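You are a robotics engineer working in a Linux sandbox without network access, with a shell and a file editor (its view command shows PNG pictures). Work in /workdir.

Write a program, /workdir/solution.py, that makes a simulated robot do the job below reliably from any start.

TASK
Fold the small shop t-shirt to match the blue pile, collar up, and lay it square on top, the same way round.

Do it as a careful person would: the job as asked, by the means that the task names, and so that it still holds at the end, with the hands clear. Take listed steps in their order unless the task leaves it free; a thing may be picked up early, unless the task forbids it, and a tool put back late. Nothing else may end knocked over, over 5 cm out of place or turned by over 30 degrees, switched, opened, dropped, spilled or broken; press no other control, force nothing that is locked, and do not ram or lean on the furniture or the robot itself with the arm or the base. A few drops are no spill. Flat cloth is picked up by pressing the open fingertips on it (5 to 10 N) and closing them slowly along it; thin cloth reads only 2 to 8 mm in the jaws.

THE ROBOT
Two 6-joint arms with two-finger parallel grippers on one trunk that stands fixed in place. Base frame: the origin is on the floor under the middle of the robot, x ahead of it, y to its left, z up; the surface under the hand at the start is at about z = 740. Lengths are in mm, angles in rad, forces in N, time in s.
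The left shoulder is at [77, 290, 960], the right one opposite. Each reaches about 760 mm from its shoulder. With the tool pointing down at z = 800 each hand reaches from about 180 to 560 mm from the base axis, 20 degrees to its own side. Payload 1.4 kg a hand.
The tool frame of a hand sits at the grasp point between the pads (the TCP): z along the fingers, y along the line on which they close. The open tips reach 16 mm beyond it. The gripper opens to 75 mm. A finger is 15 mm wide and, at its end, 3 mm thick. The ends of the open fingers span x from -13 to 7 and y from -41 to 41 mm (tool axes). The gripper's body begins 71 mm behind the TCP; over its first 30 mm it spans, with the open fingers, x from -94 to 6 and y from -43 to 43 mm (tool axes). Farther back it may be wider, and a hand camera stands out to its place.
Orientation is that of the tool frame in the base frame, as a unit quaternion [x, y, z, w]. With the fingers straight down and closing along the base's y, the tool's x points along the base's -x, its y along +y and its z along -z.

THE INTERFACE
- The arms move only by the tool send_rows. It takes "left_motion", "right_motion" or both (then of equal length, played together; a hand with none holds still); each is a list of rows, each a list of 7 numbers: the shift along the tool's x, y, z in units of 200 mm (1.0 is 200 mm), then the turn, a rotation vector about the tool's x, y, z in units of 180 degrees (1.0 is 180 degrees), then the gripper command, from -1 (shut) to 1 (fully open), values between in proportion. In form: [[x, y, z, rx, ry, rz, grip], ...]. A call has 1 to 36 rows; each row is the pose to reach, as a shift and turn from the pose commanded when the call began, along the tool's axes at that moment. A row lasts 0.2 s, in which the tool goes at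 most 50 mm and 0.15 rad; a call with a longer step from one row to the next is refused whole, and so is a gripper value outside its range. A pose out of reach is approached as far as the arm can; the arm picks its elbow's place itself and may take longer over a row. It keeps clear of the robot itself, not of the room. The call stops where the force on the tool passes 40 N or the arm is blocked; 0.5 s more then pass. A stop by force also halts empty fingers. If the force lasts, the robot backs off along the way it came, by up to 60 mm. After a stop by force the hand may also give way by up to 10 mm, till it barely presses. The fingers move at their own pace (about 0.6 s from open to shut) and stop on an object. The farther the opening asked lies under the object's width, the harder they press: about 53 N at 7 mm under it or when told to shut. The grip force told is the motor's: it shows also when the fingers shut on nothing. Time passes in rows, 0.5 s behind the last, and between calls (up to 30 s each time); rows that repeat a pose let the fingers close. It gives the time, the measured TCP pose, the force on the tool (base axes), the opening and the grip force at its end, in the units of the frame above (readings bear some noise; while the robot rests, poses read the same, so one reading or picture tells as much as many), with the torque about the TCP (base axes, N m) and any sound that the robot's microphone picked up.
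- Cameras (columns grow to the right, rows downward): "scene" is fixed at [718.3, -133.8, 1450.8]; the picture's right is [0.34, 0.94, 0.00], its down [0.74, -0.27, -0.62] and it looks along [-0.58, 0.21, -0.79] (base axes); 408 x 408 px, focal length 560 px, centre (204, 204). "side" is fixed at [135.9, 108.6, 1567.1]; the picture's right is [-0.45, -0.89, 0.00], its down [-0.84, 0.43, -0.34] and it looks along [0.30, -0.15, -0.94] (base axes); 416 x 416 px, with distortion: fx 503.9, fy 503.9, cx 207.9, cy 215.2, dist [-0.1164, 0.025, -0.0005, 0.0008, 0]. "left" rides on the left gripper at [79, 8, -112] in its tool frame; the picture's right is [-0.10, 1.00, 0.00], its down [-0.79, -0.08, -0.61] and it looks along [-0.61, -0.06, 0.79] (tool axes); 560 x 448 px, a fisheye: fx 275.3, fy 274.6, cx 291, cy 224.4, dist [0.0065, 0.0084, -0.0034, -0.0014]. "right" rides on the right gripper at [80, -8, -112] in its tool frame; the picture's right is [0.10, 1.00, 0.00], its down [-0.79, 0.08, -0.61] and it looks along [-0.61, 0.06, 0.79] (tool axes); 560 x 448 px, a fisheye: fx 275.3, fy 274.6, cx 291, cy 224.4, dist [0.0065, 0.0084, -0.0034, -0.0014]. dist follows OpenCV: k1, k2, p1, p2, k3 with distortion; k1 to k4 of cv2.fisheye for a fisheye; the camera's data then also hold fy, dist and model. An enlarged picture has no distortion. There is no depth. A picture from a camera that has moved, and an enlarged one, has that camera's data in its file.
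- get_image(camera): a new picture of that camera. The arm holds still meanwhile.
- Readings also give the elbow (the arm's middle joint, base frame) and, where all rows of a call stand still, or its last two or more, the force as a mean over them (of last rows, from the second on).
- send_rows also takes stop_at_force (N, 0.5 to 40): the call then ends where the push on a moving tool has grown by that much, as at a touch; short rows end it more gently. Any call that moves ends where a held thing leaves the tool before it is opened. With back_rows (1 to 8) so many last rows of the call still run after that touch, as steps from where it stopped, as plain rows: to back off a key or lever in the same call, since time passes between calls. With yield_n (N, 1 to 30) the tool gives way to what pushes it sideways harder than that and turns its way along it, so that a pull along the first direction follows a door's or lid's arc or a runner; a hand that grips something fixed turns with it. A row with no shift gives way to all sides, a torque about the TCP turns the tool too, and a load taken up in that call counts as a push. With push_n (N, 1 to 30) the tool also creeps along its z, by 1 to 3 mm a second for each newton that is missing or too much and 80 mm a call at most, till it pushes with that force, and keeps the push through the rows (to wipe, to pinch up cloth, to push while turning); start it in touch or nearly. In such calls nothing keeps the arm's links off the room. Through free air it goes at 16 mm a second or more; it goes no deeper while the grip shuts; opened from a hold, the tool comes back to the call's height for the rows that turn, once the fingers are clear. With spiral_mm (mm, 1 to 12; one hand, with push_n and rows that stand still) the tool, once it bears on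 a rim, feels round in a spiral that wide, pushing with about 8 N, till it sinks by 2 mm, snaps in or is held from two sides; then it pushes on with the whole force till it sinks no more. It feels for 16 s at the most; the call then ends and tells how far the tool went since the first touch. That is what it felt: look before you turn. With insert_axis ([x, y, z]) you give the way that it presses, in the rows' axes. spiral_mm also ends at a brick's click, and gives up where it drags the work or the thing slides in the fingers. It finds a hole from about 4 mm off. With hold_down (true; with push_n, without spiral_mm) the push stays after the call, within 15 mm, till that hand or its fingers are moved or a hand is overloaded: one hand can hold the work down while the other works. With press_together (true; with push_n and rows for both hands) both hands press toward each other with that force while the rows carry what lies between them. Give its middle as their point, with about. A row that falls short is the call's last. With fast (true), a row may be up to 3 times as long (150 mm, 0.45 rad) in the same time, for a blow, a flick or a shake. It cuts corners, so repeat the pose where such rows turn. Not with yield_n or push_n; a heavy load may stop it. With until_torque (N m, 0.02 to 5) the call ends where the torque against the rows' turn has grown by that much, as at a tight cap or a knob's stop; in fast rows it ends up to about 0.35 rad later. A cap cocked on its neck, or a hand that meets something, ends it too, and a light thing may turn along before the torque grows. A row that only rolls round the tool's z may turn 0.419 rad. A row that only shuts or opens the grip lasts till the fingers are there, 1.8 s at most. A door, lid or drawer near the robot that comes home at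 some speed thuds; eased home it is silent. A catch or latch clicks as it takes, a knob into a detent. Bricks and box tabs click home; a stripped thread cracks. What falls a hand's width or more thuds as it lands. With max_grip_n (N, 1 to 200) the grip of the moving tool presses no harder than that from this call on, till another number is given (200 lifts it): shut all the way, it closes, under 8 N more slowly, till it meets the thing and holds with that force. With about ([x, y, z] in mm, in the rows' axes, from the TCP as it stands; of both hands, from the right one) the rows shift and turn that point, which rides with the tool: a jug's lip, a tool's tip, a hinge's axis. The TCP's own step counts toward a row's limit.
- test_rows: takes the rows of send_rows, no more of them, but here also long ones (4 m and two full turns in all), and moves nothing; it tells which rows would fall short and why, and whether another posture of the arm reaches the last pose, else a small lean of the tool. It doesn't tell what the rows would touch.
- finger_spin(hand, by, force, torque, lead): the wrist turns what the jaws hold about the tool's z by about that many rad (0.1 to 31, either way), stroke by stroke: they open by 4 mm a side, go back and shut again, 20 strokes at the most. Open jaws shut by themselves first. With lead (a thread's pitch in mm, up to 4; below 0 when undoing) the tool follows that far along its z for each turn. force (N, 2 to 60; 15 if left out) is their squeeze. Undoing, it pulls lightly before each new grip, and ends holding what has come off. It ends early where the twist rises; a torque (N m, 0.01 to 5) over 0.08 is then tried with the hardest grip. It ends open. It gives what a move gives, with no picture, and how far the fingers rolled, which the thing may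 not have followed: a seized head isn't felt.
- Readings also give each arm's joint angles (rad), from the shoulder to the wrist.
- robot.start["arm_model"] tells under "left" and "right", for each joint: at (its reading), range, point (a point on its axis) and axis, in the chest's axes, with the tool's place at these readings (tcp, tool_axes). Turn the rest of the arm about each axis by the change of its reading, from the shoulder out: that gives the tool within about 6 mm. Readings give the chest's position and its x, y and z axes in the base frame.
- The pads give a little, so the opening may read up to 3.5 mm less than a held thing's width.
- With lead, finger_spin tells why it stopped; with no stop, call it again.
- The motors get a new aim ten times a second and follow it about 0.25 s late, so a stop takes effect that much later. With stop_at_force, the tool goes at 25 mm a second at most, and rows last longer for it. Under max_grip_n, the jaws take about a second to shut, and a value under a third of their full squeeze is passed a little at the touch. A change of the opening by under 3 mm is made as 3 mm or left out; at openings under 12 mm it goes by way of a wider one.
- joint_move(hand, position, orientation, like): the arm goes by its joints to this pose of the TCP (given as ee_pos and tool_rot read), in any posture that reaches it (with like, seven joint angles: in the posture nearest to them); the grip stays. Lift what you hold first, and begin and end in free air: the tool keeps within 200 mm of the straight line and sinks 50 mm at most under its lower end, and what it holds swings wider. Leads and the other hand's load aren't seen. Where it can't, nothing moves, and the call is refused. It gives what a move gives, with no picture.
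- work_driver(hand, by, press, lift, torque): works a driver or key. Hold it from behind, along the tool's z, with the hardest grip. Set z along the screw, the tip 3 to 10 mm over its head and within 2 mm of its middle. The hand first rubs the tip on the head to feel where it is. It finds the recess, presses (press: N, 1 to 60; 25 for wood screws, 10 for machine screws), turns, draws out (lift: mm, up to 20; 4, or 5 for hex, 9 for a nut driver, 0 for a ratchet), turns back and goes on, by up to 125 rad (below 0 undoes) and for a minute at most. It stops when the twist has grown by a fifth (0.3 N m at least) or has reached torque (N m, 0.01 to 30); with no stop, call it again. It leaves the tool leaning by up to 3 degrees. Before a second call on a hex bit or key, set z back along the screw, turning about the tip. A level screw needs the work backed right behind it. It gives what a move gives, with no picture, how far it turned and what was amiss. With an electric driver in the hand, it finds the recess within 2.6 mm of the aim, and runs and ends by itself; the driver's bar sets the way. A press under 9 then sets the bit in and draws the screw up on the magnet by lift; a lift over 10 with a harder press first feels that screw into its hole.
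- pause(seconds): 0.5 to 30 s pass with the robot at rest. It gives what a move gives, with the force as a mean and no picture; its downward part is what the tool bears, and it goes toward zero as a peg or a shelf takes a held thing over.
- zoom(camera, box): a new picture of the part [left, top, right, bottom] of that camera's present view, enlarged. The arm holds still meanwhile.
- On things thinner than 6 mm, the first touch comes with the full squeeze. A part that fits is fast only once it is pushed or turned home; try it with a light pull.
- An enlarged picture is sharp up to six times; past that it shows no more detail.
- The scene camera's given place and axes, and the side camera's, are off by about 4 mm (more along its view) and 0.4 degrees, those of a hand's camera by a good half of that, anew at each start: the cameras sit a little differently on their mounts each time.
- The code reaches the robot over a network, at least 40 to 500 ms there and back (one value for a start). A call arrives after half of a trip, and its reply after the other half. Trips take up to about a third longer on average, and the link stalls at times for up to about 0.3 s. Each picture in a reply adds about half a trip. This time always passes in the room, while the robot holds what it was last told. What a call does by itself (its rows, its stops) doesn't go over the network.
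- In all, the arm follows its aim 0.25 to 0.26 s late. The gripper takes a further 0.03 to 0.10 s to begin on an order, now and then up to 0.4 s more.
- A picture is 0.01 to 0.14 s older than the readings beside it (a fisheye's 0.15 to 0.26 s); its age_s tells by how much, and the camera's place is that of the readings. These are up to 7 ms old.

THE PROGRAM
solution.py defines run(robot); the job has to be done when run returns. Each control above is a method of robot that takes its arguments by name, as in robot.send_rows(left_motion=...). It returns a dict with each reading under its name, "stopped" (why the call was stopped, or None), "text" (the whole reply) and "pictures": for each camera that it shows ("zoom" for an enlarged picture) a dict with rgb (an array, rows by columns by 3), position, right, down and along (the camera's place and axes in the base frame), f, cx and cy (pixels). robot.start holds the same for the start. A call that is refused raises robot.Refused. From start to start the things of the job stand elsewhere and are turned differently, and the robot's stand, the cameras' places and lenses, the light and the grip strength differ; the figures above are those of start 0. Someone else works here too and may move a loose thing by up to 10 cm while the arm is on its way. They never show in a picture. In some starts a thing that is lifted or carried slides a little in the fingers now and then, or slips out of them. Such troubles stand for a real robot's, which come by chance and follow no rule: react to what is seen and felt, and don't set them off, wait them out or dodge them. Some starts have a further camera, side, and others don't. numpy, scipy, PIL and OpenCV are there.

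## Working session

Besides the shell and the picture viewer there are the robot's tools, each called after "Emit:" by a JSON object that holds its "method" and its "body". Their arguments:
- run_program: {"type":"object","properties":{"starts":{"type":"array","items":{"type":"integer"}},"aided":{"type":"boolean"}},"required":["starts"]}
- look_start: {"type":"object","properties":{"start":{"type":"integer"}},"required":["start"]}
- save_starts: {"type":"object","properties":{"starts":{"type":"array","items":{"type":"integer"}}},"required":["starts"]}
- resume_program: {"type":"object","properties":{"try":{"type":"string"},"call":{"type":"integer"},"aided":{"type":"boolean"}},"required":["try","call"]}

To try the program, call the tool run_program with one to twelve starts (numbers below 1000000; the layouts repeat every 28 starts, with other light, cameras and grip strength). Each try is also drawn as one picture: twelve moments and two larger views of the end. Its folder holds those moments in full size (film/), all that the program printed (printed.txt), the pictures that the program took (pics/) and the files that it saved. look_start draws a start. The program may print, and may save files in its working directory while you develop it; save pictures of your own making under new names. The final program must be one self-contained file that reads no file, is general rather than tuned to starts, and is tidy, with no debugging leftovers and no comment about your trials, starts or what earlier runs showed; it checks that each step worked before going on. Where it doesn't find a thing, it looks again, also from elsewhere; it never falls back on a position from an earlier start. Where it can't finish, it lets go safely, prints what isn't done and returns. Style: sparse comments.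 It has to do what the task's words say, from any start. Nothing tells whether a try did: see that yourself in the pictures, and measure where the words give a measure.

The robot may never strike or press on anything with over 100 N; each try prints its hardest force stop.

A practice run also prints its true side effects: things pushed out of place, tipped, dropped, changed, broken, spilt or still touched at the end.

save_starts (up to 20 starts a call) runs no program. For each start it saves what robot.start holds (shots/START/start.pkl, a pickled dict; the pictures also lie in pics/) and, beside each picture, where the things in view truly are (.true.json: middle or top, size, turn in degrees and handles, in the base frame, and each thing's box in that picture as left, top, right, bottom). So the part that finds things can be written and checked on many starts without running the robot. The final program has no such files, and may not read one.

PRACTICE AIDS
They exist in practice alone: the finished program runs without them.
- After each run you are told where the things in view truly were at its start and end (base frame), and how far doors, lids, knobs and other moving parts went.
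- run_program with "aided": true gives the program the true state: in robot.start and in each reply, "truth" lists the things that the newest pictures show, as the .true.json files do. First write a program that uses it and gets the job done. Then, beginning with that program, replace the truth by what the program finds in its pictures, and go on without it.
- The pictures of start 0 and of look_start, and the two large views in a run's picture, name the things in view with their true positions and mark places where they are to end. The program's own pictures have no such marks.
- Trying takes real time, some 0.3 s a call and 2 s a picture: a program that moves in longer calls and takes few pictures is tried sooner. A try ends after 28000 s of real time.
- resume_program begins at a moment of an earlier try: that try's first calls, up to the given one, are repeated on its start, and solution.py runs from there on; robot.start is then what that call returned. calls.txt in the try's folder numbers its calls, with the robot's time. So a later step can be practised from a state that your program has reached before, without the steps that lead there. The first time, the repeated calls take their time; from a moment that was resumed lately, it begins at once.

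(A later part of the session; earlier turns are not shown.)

View /workdir/v/t.png

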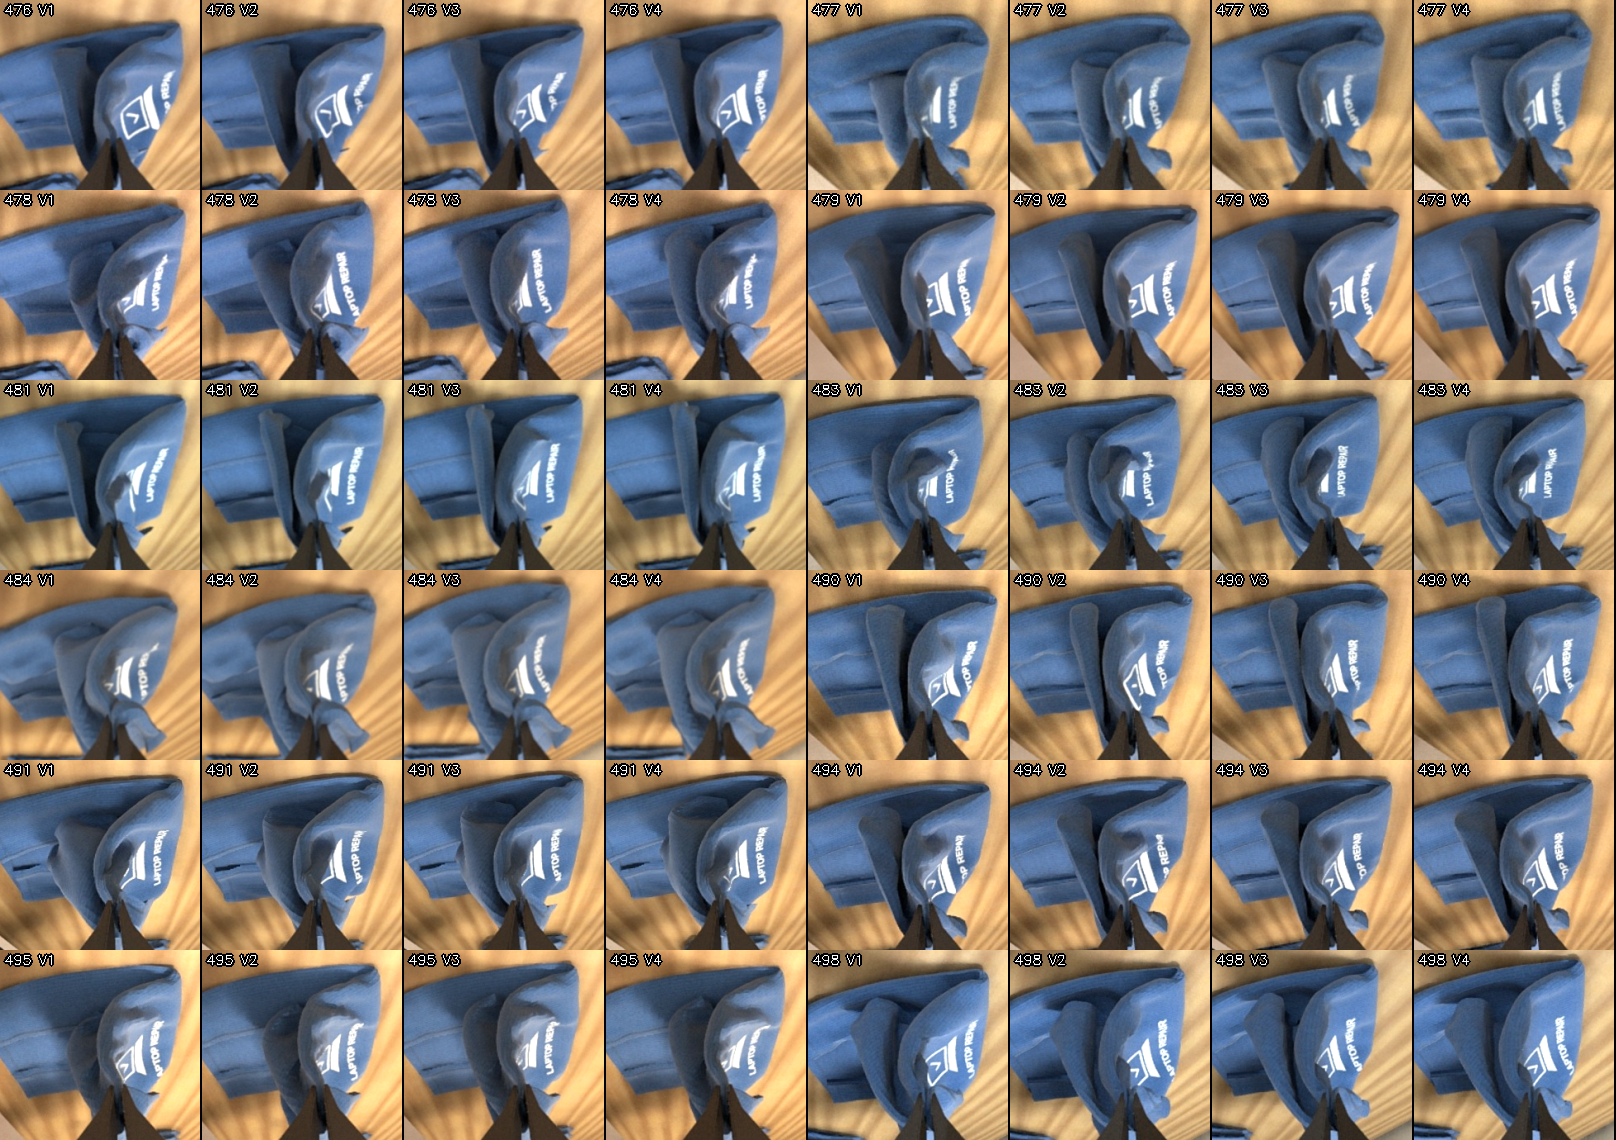

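```bash
cd /workdir && ls && wc -l src/*.py && cat src/a_base.py src/b_view.py
```

```text
base.txt
beam.py
build.py
cal1.pkl
cal1.py
cal2.py
cam.py
dry.py
dryall.sh
e1.py
e2.py
e3.py
kin.py
layouts.pkl
lib0.py
mid.py
mont.py
o1.py
ov.py
pics
runs
shots
solution.py
src
src_old
src_v1
src_v2
src_v3
st.py
start0
stiff.py
sum.sh
survey.py
t1.py
t2.py
tcal.py
tile.py
tl.py
tp.py
tp2.py
tpl.py
v
  175 src/a_base.py
  266 src/b_view.py
  175 src/c_hands.py
  390 src/d_job.py
   96 src/dbg.py
   17 src/e10.py
   12 src/e11.py
   16 src/e12.py
   23 src/e13.py
   26 src/e14.py
   29 src/e15.py
   26 src/e16.py
   32 src/e17.py
   23 src/e18.py
   15 src/e19.py
   40 src/e4.py
   15 src/e5.py
   14 src/e6.py
   27 src/e7.py
   34 src/e8.py
   39 src/e9.py
    9 src/f1.py
   20 src/g1.py
   83 src/x_common.py
 1602 total
"""Fold a t-shirt that lies face down and lay it square on the pile of folded ones."""
from functools import partial

import cv2
import numpy as np
from scipy.spatial.transform import Rotation

HANDS = ("left", "right")
SIDE = {"left": 1, "right": -1}
TABLE = 740.0
CLOTH = TABLE + 2
UP = np.array([0.0, 0.0, 1.0])
TIP = np.array([-2.0, 0.0, 16.0])
JOINTS = [0, 1, 3, 4, 5, 6]
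STRAIGHTEST_ELBOW = 0.7


class Failed(Exception):
    """The job cannot go on."""


class Missed(Failed):
    """A step went amiss and may be tried again."""


def turn(vector):
    return cv2.Rodrigues(np.asarray(vector, float))[0]


def turn_between(a, b):
    return Rotation.from_matrix(b @ a.T).as_rotvec()


def skew(v):
    return np.array([[0, -v[2], v[1]], [v[2], 0, -v[0]], [-v[1], v[0], 0]])


def unit(v):
    return np.asarray(v, float) / (np.linalg.norm(v) + 1e-12)


def heading(v):
    return np.degrees(np.arctan2(v[1], v[0]))


def wrap(angle, period=360):
    return (angle + period / 2) % period - period / 2


def spin(angle):
    c, s = np.cos(np.radians(angle)), np.sin(np.radians(angle))
    return np.array([[c, -s], [s, c]])


def toward(angle):
    return np.append(spin(angle)[:, 0], 0)


def at_height(p, z):
    return np.array([p[0], p[1], z], float)


def attitude(yaw, tilt=0.0, roll=0.0, lean=0.0):
    """Fingers down, tilted toward the heading yaw and leaning to its left; unrolled, they close across it."""
    R = Rotation.from_euler("ZYZ", [yaw, -tilt, roll], degrees=True).as_matrix() @ np.diag([-1.0, 1, -1])
    return R @ turn([-np.radians(lean), 0, 0])


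def sideways(hand, yaw, inward, lean=0.0):
    """Fingers closing along the heading yaw and leaning that way, tilted toward the other hand's side."""
    return attitude(yaw - 90 * SIDE[hand], inward, lean=lean * SIDE[hand])


def blend(a, b, t):
    return turn(turn_between(a, b) * t) @ a


class Frame:
    """A place on the table: u runs toward the collar, v to the left of it."""

    def __init__(self, origin, angle):
        self.origin, self.angle = np.array(origin[:2], float), float(angle)

    def __call__(self, u, v, z=CLOTH):
        return at_height(self.origin + spin(self.angle) @ [u, v], z)

    def place(self, points):
        return self.origin + points @ spin(self.angle).T

    def local(self, points):
        return (np.asarray(points)[..., :2] - self.origin) @ spin(self.angle)


class Arm:
    """Kinematics, and a linear model of how the true hand differs from the one that is read."""

    # joint offsets, tool mount, sag of the pitch joints, base mount
    PRIOR = np.array([0.008, 0.012, 0.025, 0.05, 0.035, 0.05] + [0.03] * 3 + [3] * 3 + [0.02] * 3 + [0.005] * 3 + [5] * 3)

    def __init__(self, name, start):
        model = start["arm_model"][name]
        chest, axes = np.array(start["chest position"]), np.array(start["chest axes"]).T
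        self.at = np.array(model["at"])[JOINTS]
        self.low, self.high = np.array(model["range"])[JOINTS].T + [[0.06], [-0.06]]
        self.low[2] = STRAIGHTEST_ELBOW
        self.points = chest + np.array(model["point"])[JOINTS] @ axes.T
        self.axes = np.array([unit(axes @ model["axis"][j]) for j in JOINTS])
        self.tcp = chest + axes @ model["tcp"]
        self.tool = Rotation.from_matrix(axes @ np.array(model["tool_axes"]).T).as_matrix()
        self.base = self.points[0][:2]
        self.error = np.zeros(len(self.PRIOR))

    def forward(self, q):
        """The TCP and its attitude as read, their Jacobian, and a point on each joint's axis."""
        R, t, points, axes = np.eye(3), np.zeros(3), [], []
        for point, axis, angle in zip(self.points, self.axes, q - self.at):
            points.append(R @ point + t)
            axes.append(R @ axis)
            step = turn(axis * angle)
            t, R = t + R @ (point - step @ point), R @ step
        P, points, axes = R @ self.tcp + t, np.array(points), np.array(axes)
        return P, R @ self.tool, np.vstack([axes.T, np.cross(axes, P - points).T]), points

    def basis(self, P, R, J, points):
        """The turn and shift at the TCP that each error term causes."""
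        outward = unit(at_height(points[3] - points[0], 0))
        masses = [(points[2], 0.8), (points[3], 0.7), ((P + points[4]) / 2, 1.0)]
        load = [sum(m * (p - points[k + 1]) @ outward for p, m in masses[k:]) / 1000 for k in range(3)]
        tool, mount = np.zeros((6, 6)), np.eye(6)
        tool[:3, :3] = tool[3:, 3:] = R
        mount[3:, :3] = -skew(P - points[0])
        return np.hstack([J, tool, J[:, 1:4] * load, mount])

    def tip(self, q):
        """The true place and attitude of the fingertips, and their Jacobian."""
        P, R, J, points = self.forward(q)
        twist = self.basis(P, R, J, points) @ self.error
        R = turn(twist[:3]) @ R
        return P + twist[3:] + R @ TIP, R, np.vstack([J[:3], J[3:] - skew(R @ TIP) @ J[:3]])

    def solve(self, tip, R, q=None):
        """Joint angles that bring the fingertips to tip, in the attitude R or the nearest to it."""
        if q is None:
            q = np.array([np.radians(self.bearing(tip)) * self.axes[0][2], 0.6, 1.7, 0.6, np.pi / 2, 0])
        weight = np.array([15.0] * 3 + [1] * 3)
        for _ in range(40):
            p, r, J = self.tip(q)
            miss, J = np.r_[turn_between(r, R), tip - p] * weight, J * weight[:, None]
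            for _ in range(3):
                step = np.linalg.solve(J.T @ J + 10 * np.eye(6), J.T @ miss)
                blocked = (q <= self.low) & (step < 0) | (q >= self.high) & (step > 0)
                if not blocked.any():
                    break
                J[:, blocked] = 0
            q = np.clip(q + step * 0.4 / max(0.4, np.abs(step).max()), self.low, self.high)
            if np.abs(step).max() < 2e-3:
                break
        return q

    def strain(self, tip, R):
        """How far a pose lies out of reach, in degrees plus millimetres."""
        p, r, _ = self.tip(self.solve(tip, R))
        return np.linalg.norm(p - tip) + np.degrees(np.linalg.norm(turn_between(r, R)))

    def stance(self, tip, yaw):
        """The most upright attitude that reaches the tip; close to the trunk it tilts back, to keep the camera off it."""
        beyond = tip + 15 * toward(self.bearing(tip)) + 15 * UP
        tilts = range(-15 if tip[0] < 330 else 0, 42, 3)
        return attitude(yaw, next((t for t in tilts if self.strain(beyond, attitude(yaw, t)) < 1.5), 42))

    def bearing(self, p):
        return heading(p[:2] - self.base)

    def distance(self, p):
        return np.linalg.norm(p[:2] - self.base)


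class View:
    """A picture, its camera's pose, and which of its pixels show cloth or table."""

    def __init__(self, picture, arm=None, q=None, extra=np.zeros(6)):
        self.picture, self.arm = picture, arm
        self.given = np.array(picture["position"], float), np.c_[picture["right"], picture["down"], picture["along"]]
        self.pivot, self.basis = self.given[0], None
        if arm:
            self.pivot, self.basis = arm.forward(q)[0], arm.basis(*arm.forward(q))
        self.extra = extra
        self.update()
        rgb = cv2.GaussianBlur(picture["rgb"].astype(np.float32), (0, 0), 0.8)
        self.blueness = (rgb[..., 2] - rgb[..., 0]) / (rgb.sum(2) + 15)
        self.blue = cv2.morphologyEx(np.uint8(self.blueness > 0.11), cv2.MORPH_OPEN, np.ones((3, 3), np.uint8))
        self.wood = np.uint8(self.blueness < -0.12)
        self.border = self.edges()
        red = rgb[..., 0] / (np.median(rgb[..., 0][self.blue > 0]) + 1 if self.blue.any() else 255)
        self.pale = np.uint8((red > 2) & (self.wood == 0))

    def update(self):
        twist = self.extra + (self.basis @ self.arm.error if self.arm else 0)
        R = turn(twist[:3])
        self.position, self.axes = self.pivot + twist[3:] + R @ (self.given[0] - self.pivot), R @ self.given[1]

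    def project(self, points):
        c = self.picture
        x, y, z = np.moveaxis((np.asarray(points, float) - self.position) @ self.axes, -1, 0)
        k = c.get("dist")
        if c.get("model") == "fisheye":
            r = np.hypot(x, y) + 1e-9
            t = np.arctan2(r, z)
            gain = t * np.polyval([*k[3::-1], 1], t * t) / r
            a, b, seen = x * gain, y * gain, t < 1.05
        else:
            a, b = x / np.maximum(z, 1e-3), y / np.maximum(z, 1e-3)
            r2 = a * a + b * b
            seen = (z > 0) & (r2 < 1.2)
            if k is not None:
                gain = np.polyval([k[4], k[1], k[0], 1], r2)
                a, b = (a * gain + 2 * k[2] * a * b + k[3] * (r2 + 2 * a * a),
                        b * gain + 2 * k[3] * a * b + k[2] * (r2 + 2 * b * b))
        return np.where(seen, c["cx"] + c["f"] * a, -99), np.where(seen, c["cy"] + c.get("fy", c["f"]) * b, -99)

    def rays(self, pixels):
        c = self.picture
        p = (pixels - [c["cx"], c["cy"]]) / [c["f"], c.get("fy", c["f"])]
        k = c.get("dist")
        if c.get("model") == "fisheye":
            t = r = np.linalg.norm(p, axis=1) + 1e-9
            for _ in range(5):
                t = r / np.polyval([*k[3::-1], 1], t * t)
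            return np.c_[p * (np.sin(t) / r)[:, None], np.cos(t)]
        if k is not None and len(p):
            p = cv2.undistortPoints(p[:, None], np.eye(3), np.array(k, float))[:, 0]
        d = np.c_[p, np.ones(len(p))]
        return d / np.linalg.norm(d, axis=1)[:, None]

    def on_plane(self, rays, z):
        d = rays @ self.axes.T
        return self.position + d * ((z - self.position[2]) / np.minimum(d[:, 2], -0.05))[:, None]

    def sample(self, image, points):
        u, v = self.project(points)
        return cv2.remap(image, np.float32(u - 0.5), np.float32(v - 0.5), cv2.INTER_LINEAR)

    def edges(self):
        """Rays to the border between cloth and table, and to points just outside it."""
        s, kernel = self.blueness, np.ones((7, 7), np.uint8)
        near = (cv2.dilate(self.blue, kernel) & cv2.dilate(self.wood, kernel)).astype(bool)
        slope = np.dstack(np.gradient(cv2.GaussianBlur(s, (0, 0), 1.5))[::-1])
        pixels, outward = [], []
        for dx, dy in ((1, 0), (0, 1)):
            a, b = s[:-1, :-1], s[dy:s.shape[0] - 1 + dy, dx:s.shape[1] - 1 + dx]
            y, x = np.nonzero((a * b < 0) & near[:-1, :-1])
            pixels.append(np.c_[x, y] + 0.5 + np.outer(a[y, x] / (a[y, x] - b[y, x]), [dx, dy]))
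            outward.append(-slope[y, x])
        pixels, outward = np.vstack(pixels)[::2], np.vstack(outward)[::2]
        outward /= np.linalg.norm(outward, axis=1)[:, None] + 1e-9
        return self.rays(pixels), self.rays(pixels + outward[:, ::-1] * [1, -1])

    def ground_edges(self, z):
        """Border points on the plane z, their outward normals, the slope of the sight along these, and a pixel's size."""
        rays, along = self.border
        points = self.on_plane(rays, z)
        tangent = (self.on_plane(along, z) - points)[:, :2]
        normals = tangent[:, ::-1] * [1, -1] / (np.linalg.norm(tangent, axis=1)[:, None] + 1e-9)
        sight = points - self.position
        slope = -(sight[:, :2] * normals).sum(1) / sight[:, 2]
        return points, normals, slope, np.linalg.norm(sight, axis=1) / self.picture["f"] * np.hypot(1, slope)


class Map:
    """The plane z from above, as the votes of several views: above 0 cloth, below 0 table."""

    LOW, HIGH = np.array([60.0, -900.0]), np.array([960.0, 900.0])

    def __init__(self, views, z, cell, ignore=None):
        self.cell = cell
        x, y = np.meshgrid(*[np.arange(a, b, cell) for a, b in zip(self.LOW, self.HIGH)], indexing="ij")
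        self.points = np.dstack([x, y, np.full(x.shape, z)])
        self.votes, total = np.zeros(x.shape), np.zeros(x.shape)
        for view in views:
            sight = self.points - view.position
            weight = sight[..., 2] ** 2 / (sight ** 2).sum(2) ** 2 * view.picture["f"] ** 2
            vote = view.sample(np.float32(view.blue) - view.wood, self.points)
            self.votes += weight * vote
            total += weight * np.abs(vote)
        self.votes /= total + 1e-3
        if ignore is not None:
            self.votes[self.inside(ignore)] = 0

    def inside(self, polygon):
        return filled((polygon - self.LOW) / self.cell, self.votes.shape) > 0

    def agreement(self, polygon, spot, radius):
        """How well the votes along the polygon's border, near the spot, bear it out, from -1 to 1."""
        inside = self.inside(polygon)
        band = cv2.morphologyEx(np.uint8(inside), cv2.MORPH_GRADIENT, np.ones((int(35 / self.cell) * 2 + 1,) * 2, np.uint8))
        votes = (self.votes * (2 * inside - 1))[(band > 0) & (np.linalg.norm(self.points[..., :2] - spot[:2], axis=2) < radius)]
        return votes.sum() / (np.abs(votes).sum() + 20)

    def search(self, polygon, angles):
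        """The frame in which the polygon matches the cloth best, and how well, from -1 to 1."""
        middle = (polygon.min(0) + polygon.max(0)) / 2
        half = int((np.linalg.norm(polygon - middle, axis=1).max() + 40) / self.cell)
        best = None, -1
        for angle in angles:
            shape = filled((polygon - middle) @ spin(angle).T / self.cell + half, (2 * half + 1,) * 2)
            kernel = np.float32(2 * shape) - cv2.dilate(shape, np.ones((int(40 / self.cell) * 2 + 1,) * 2, np.uint8))
            score = cv2.filter2D(self.votes, -1, kernel / np.abs(kernel).sum(), borderType=cv2.BORDER_CONSTANT)
            i = np.unravel_index(score.argmax(), score.shape)
            if score[i] > best[1]:
                best = Frame(Frame(self.points[i], angle)(*-middle), angle), score[i]
        return best


class Edges:
    """The border of cloth in several views, taken as a roll of this radius that lies at height z."""

    def __init__(self, views, z=CLOTH, radius=0.0, least_slope=-2.5, spot=np.zeros(2), within=np.inf):
        points, normals, slope, blur = (np.concatenate(part) for part in zip(*(v.ground_edges(z + radius) for v in views)))
        keep = (slope > least_slope) & (slope < 2.5) & (blur < 8) & (np.linalg.norm(points[:, :2] - spot[:2], axis=1) < within)
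        self.points = (points[:, :2] - normals * (radius * (np.hypot(1, slope) - 1))[:, None])[keep]
        self.normals, self.blur = normals[keep], np.hypot(blur, radius * slope)[keep]

    def fit(self, shape, frame, spread, size=(), size_spread=(), gates=(14, 10, 7, 5, 3, 3)):
        """Refine the frame and the size parameters of the polygon shape(*size)."""
        def polygon(x):
            return Frame(x[:2], x[2]).place(shape(*x[3:]))
        start, prior = np.r_[frame.origin, frame.angle, size], np.r_[spread, spread, spread / 2, size_spread]
        x = start
        for gate in gates:
            k, t, distance, facing = nearest_sides(self.points, self.normals, polygon(x))
            scale = np.hypot(gate, self.blur)
            weight = (distance < 4 * scale) / (1 + (distance / scale) ** 2) / (5 * scale) ** 2
            misses = np.array([((self.points - p[k] - t[:, None] * (np.roll(p, -1, 0) - p)[k]) * facing).sum(1)
                               for p in map(polygon, np.vstack([x, x + 0.1 * np.eye(len(x))]))])
            J = (misses[1:] - misses[0]) / 0.1
            x = x - np.linalg.solve(J * weight @ J.T + np.diag(prior ** -2.0), J * weight @ misses[0] + (x - start) / prior ** 2)
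        return Frame(x[:2], x[2]), x[3:]

    def reach(self, frame, span, near, far):
        """How far along u the border that faces that way lies, between near and far, for v within span."""
        u, v = frame.local(self.points).T
        keep = (self.normals @ spin(frame.angle)[:, 0] > 0.5) & (u > near) & (u < far) & (v > min(span)) & (v < max(span))
        if keep.sum() < 5:
            return None
        order = np.argsort(u[keep])
        weight = np.cumsum(self.blur[keep][order] ** -2.0)
        return u[keep][order][np.searchsorted(weight, weight[-1] / 2)]


class Shirt:
    """The outline of the flat shirt, from the hem's corner round to the middle of the neck."""

    TYPICAL = np.array([(0, 182), (294, 183), (279, 219), (383, 283), (452, 168), (490, 70), (503, 56), (490, 35), (485, 0)], float)

    def __init__(self, frame):
        self.frame, self.half = frame, self.TYPICAL.copy()

    def outline(self):
        return joined(self.half, self.half)


def print_place(views, frame, z):
    """Where the print lies on a folded shirt, in its frame; None if there is none to be seen."""
    grid = np.dstack(np.meshgrid(np.arange(-92, 93, 4.0), np.arange(-92, 93, 4.0)))
    points = np.dstack([frame.place(grid), np.full(grid.shape[:2], z)])
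    pale, blue = (sum(v.sample(np.float32(getattr(v, kind)), points) for v in views) for kind in ("pale", "blue"))
    marked = pale > 0.4 * np.maximum(pale + blue, 1)
    return grid[marked].mean(0) if marked.sum() > 15 else None


def joined(left, right):
    return np.vstack([left, right[-2::-1] * [1, -1]])


def rectangle(length, width):
    return np.array([(-1, 1), (1, 1), (1, -1), (-1, -1)]) * [length / 2, width / 2]


def filled(polygon, shape):
    return cv2.fillPoly(np.zeros(shape, np.uint8), [np.int32(polygon[:, ::-1].round())], 1)


def nearest_sides(points, normals, polygon):
    """For each point the nearest side that faces its way: index, fraction along, distance, normal."""
    sides = np.roll(polygon, -1, 0) - polygon
    facing = sides[:, ::-1] * [-1, 1] / np.linalg.norm(sides, axis=1)[:, None]
    offset = points[:, None] - polygon
    t = np.clip((offset * sides).sum(2) / (sides ** 2).sum(1), 0, 1)
    distance = np.linalg.norm(offset - t[..., None] * sides, axis=2) + 1e3 * (normals @ facing.T < 0.6)
    k = distance.argmin(1)
    rows = np.arange(len(k))
    return k, t[rows, k], distance[rows, k], facing[k]


def calibrate(shirt, views, arms):
    """Fit the shirt's place and shape and the errors of arms and cameras to the outlines seen."""
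    n, m = len(shirt.half), len(Arm.PRIOR)
    first_view = 5 + 2 * n + 2 * m
    free = np.full((n, 2), 4.0)
    free[0, 0] = free[-1, 1] = 0.01
    prior = np.r_[500, 500, 1, 0.05, 0.05, free.ravel(), Arm.PRIOR, Arm.PRIOR,
                  np.concatenate([[0.005] * 3 + [1.5] * 3 if v.arm else [0.005] * 3 + [3] * 3 for v in views])]
    x, guess = np.zeros(len(prior)), shirt.frame
    vertex = np.r_[np.arange(n), np.arange(n - 2, -1, -1)]
    mirror = np.c_[np.ones(2 * n - 1), np.where(np.arange(2 * n - 1) < n, 1, -1)]
    slots = {arm: slice(5 + 2 * n + i * m, 5 + 2 * n + (i + 1) * m) for i, arm in enumerate(arms.values())}
    for gate in (40, 30, 20, 12, 8, 5, 3, 2, 2, 2, None):
        shirt.frame = Frame(guess.origin + x[:2], guess.angle + np.degrees(x[2]))
        shirt.half = Shirt.TYPICAL * (1 + x[3:5]) + x[5:5 + 2 * n].reshape(n, 2)
        for arm, slot in slots.items():
            arm.error = x[slot].copy()
        for i, view in enumerate(views):
            view.extra = x[first_view + 6 * i:first_view + 6 * i + 6].copy()
            view.update()
        if gate is None:
            return shirt
        H, g = np.diag(prior ** -2.0), -x / prior ** 2
        polygon, R = shirt.outline(), spin(shirt.frame.angle)
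        for i, view in enumerate(views):
            points, normals, _, blur = view.ground_edges(CLOTH)
            local = shirt.frame.local(points)
            k, t, distance, facing = nearest_sides(local, normals @ R, polygon)
            miss = ((local - polygon[k]) * facing).sum(1)
            J = np.zeros((len(k), len(x)))
            normal = facing @ R.T
            J[:, :2], J[:, 2] = -normal, local[:, 1] * facing[:, 0] - local[:, 0] * facing[:, 1]
            for end, share in ((k, 1 - t), ((k + 1) % len(polygon), t)):
                pull = -facing * mirror[end] * share[:, None]
                J[:, 3:5] += pull * Shirt.TYPICAL[vertex[end]]
                for axis in (0, 1):
                    J[np.arange(len(k)), 5 + 2 * vertex[end] + axis] += pull[:, axis]
            sight = points - view.position
            push = np.c_[normal, -(sight[:, :2] * normal).sum(1) / sight[:, 2]]
            twist = np.c_[np.cross(points - view.pivot, push), push]
            J[:, first_view + 6 * i:first_view + 6 * i + 6] = twist
            if view.arm:
                J[:, slots[view.arm]] = twist @ view.basis
            scale = np.hypot(gate, blur)
            weight = (distance < 4 * scale) / (1 + (distance / scale) ** 2) / (5 * scale) ** 2
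            H, g = H + J.T @ (J * weight[:, None]), g - J.T @ (weight * miss)
        x = x + np.linalg.solve(H, g)
```

```bash
cd /workdir && cat src/c_hands.py
```

```text
class Hands:
    """Moves both hands; a waypoint is the true place of the fingertips, their attitude and the opening."""

    def __init__(self, robot):
        self.robot, self.state = robot, robot.start
        self.arms = {h: Arm(h, robot.start) for h in HANDS}
        self.command = {h: self.joints(h) for h in HANDS}
        self.goal = dict(self.command)
        self.opening = {h: self.width(h) for h in HANDS}

    def joints(self, hand):
        return np.array(self.state[hand + "_joint angles"])[JOINTS]

    def tip(self, hand):
        return self.arms[hand].tip(self.joints(hand))[:2]

    def aim(self, hand):
        return self.arms[hand].tip(self.goal[hand])[:2]

    def width(self, hand):
        return self.state[hand + "_width"]

    def push(self, hand):
        return self.state[hand + "_contact_force"][2]

    def give(self, hand):
        """How far the command lies under the fingertips."""
        return self.tip(hand)[0][2] - self.arms[hand].tip(self.command[hand])[0][2]

    def view(self, camera, extra=np.zeros(6)):
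        picture = self.robot.get_image(camera=camera)["pictures"][camera]
        return View(picture, self.arms[camera], self.joints(camera)) if camera in HANDS else View(picture, extra=extra)

    def row(self, hand, start, end):
        """The shift and turn, in the tool's axes, between two sets of joint angles."""
        (P, R), (p, r) = (self.arms[hand].forward(q[:6])[:2] for q in (start, end))
        return R.T @ (p - P), R.T @ turn_between(R, r)

    def spaced(self, rows):
        """The rows as vectors, with more put in where a step would be too long."""
        out = {h: [np.append(self.command[h], self.opening[h])] for h in rows}
        for ends in zip(*rows.values()):
            steps = [self.row(h, out[h][-1], q) for h, (q, _) in zip(rows, ends)]
            excess = max(max(np.linalg.norm(shift) / 44, np.linalg.norm(swing) / 0.13) for shift, swing in steps)
            for hand, end in zip(rows, ends):
                out[hand].extend(np.linspace(out[hand][-1], np.append(*end), int(excess) + 2)[1:])
        return {h: r[1:] for h, r in out.items()}

    def send(self, rows):
        """Play rows of (joint angles, opening) for one hand or both."""
        rows = self.spaced(rows)
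        for first in range(0, len(next(iter(rows.values()))), 36):
            motions = {}
            for hand, steps in rows.items():
                part = steps[first:first + 36]
                moves = [(*self.row(hand, self.command[hand], step), step[6]) for step in part]
                motions[hand + "_motion"] = [np.r_[shift / 200, swing / np.pi, np.clip(w / 37.5 - 1, -1, 1)].tolist()
                                             for shift, swing, w in moves]
            self.state = self.robot.send_rows(**motions)
            cut = self.state["stopped"] or "out of reach" in self.state["text"] and "a pose was out of reach"
            for hand, steps in rows.items():
                last = steps[first:first + 36][-1]
                self.command[hand], self.opening[hand] = last[:6], last[6]
                if cut:
                    self.command[hand] = self.goal[hand] = self.joints(hand)
            if cut:
                raise Missed(cut)

    def reset(self, hand):
        """In free air, make the robot's command again the one that is kept here."""
        P, R = self.arms[hand].forward(self.command[hand])[:2]
        self.state = self.robot.joint_move(hand=hand, position=P.tolist(), orientation=Rotation.from_matrix(R).as_quat().tolist(),
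                                           like=np.insert(self.command[hand], 2, 0).tolist())

    def follow(self, paths, speed=200, rest=0):
        """Each hand passes its waypoints on straight lines, in step with the other."""
        rows = {h: [(self.command[h], self.opening[h])] for h in paths}
        for points in zip(*paths.values()):
            legs = {h: self.leg(self.arms[h], rows[h][-1], *point) for h, point in zip(paths, points)}
            count = int(max(max(length / (0.2 * speed), swing / 0.1) for _, length, swing in legs.values())) + 1
            for hand, (at, _, _) in legs.items():
                rows[hand] += [at(t) for t in np.arange(1, count + 1) / count]
        self.goal.update({h: r[-1][0] for h, r in rows.items()})
        self.send({h: r[1:] + r[-1:] * rest for h, r in rows.items()})

    @staticmethod
    def leg(arm, start, tip, R, opening=None):
        (q0, w0), q1 = start, arm.solve(np.array(tip, float), R)
        a, b, w1 = arm.tip(q0)[0], arm.tip(q1)[0], w0 if opening is None else opening

        def at(t):
            q = q0 + (q1 - q0) * t
            return arm.solve(a + (b - a) * t, arm.tip(q)[1], q), w0 + (w1 - w0) * t
        return at, np.linalg.norm(b - a), np.abs(q1 - q0)[3:].max()

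    def go(self, goals, speed=200, rest=0):
        self.follow({h: [g] for h, g in goals.items()}, speed, rest)

    def creep(self, hand, tip, R):
        """A short move that allows for how far the joints now trail their command."""
        self.goal[hand] = self.arms[hand].solve(tip, R)
        step = self.goal[hand] - self.joints(hand)
        self.send({hand: [(self.command[hand] + step * t, self.opening[hand]) for t in (0.25, 0.5, 0.75, 1)]})

    def settle(self, hands):
        """Make up for the joints' friction."""
        off = [h for h in hands if np.linalg.norm(self.aim(h)[0] - self.tip(h)[0]) > 2.5]
        if off:
            self.send({h: [(self.command[h] + np.clip(self.goal[h] - self.joints(h), -0.03, 0.03), self.opening[h])] for h in off})

    def shifted(self, hand, shift, swing=np.zeros(3)):
        """The present command, with the fingertips moved by shift and turned by swing."""
        arm = self.arms[hand]
        p, R, _ = arm.tip(self.command[hand])
        return arm.solve(p + shift, turn(swing) @ R, self.command[hand])

    def press(self, hands, force, first=14, deepest=22):
        """Sink in steps till each hand bears on what lies under it, by its force or by how far the arm has given way."""
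        step = dict.fromkeys(hands, first)
        for _ in range(9):
            self.send({h: [(self.shifted(h, -UP * d * t), self.opening[h]) for t in (0.5, 1)] for h, d in step.items()})
            step = {h: np.clip(1.5 * (force - self.push(h)), 4, 9) for h in hands
                    if self.give(h) < (deepest if self.push(h) < force - 0.7 else 9)}
            if not step:
                return
        raise Missed("the fingers did not come to rest on the cloth")

    def close(self, hands, drift=np.zeros(3), least=0.4):
        """Shut the fingers slowly, and check that each hand then holds something."""
        shares = np.minimum(np.arange(1, 9) / 6, 1)
        try:
            self.send({h: [(self.shifted(h, drift * t), self.opening[h] * (1 - t)) for t in shares] for h in hands})
        except Missed as stop:
            if "left the tool" not in str(stop):  # cloth that is still being gathered can read as lost
                raise
            self.send({h: [(self.shifted(h, -5 * UP), 0)] * 3 for h in hands})
        self.check_hold(hands, least)

    def check_hold(self, hands, least=0.4):
        if any(self.width(h) < least for h in hands):
            raise Missed("the fingers have no hold of the cloth")

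    def slide(self, paths, force):
        """Lead hands that press on the cloth through their waypoints, keeping up their push, and lift them."""
        for points in zip(*[path + path[-1:] for path in paths.values()]):
            rows = {}
            for hand, (p, R) in zip(paths, points):
                miss = at_height(p - self.tip(hand)[0], 0)
                lift = np.clip(max(1.3 * (self.push(hand) - force), self.give(hand) - 26), -5, 5)
                step = unit(miss) * min(np.linalg.norm(miss), 60) + UP * lift
                swing = turn_between(self.arms[hand].tip(self.command[hand])[1], R)
                rows[hand] = [(self.shifted(hand, step * t, swing * t), self.opening[hand]) for t in (0.25, 0.5, 0.75, 1)]
            self.send(rows)
        ends = {h: self.tip(h) for h in paths}
        self.follow({h: [(p - self.give(h) * UP, R), (at_height(p, 850), R)] for h, (p, R) in ends.items()})

    def skim(self, hand, direction, length):
        """Advance a fingertip that rests on the table, easing off where it digs in."""
        start = self.tip(hand)[0]
        for _ in range(10):
            left = length - (self.tip(hand)[0] - start) @ direction
            if left < 2.5:
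                return
            lift = np.clip(min(self.push(hand) - 3, self.give(hand) - 2), -2, 7)
            step = direction * min(left, 7) * (self.push(hand) < 14) + UP * lift
            self.send({hand: [(self.shifted(hand, step * t), self.opening[hand]) for t in (0.5, 1)]})
            log("  skim", ((self.tip(hand)[0] - start) @ direction).round(), (self.tip(hand)[0] - start)[2].round(1), "give", self.give(hand).round(), np.round(self.state[hand + "_contact_force"]))
        raise Missed("the finger does not slide under the cloth")

    def rise(self, z):
        low = [h for h in HANDS if self.aim(h)[0][2] < z - 5]
        if low:
            self.go({h: (at_height(self.aim(h)[0], z), self.aim(h)[1]) for h in low})
```

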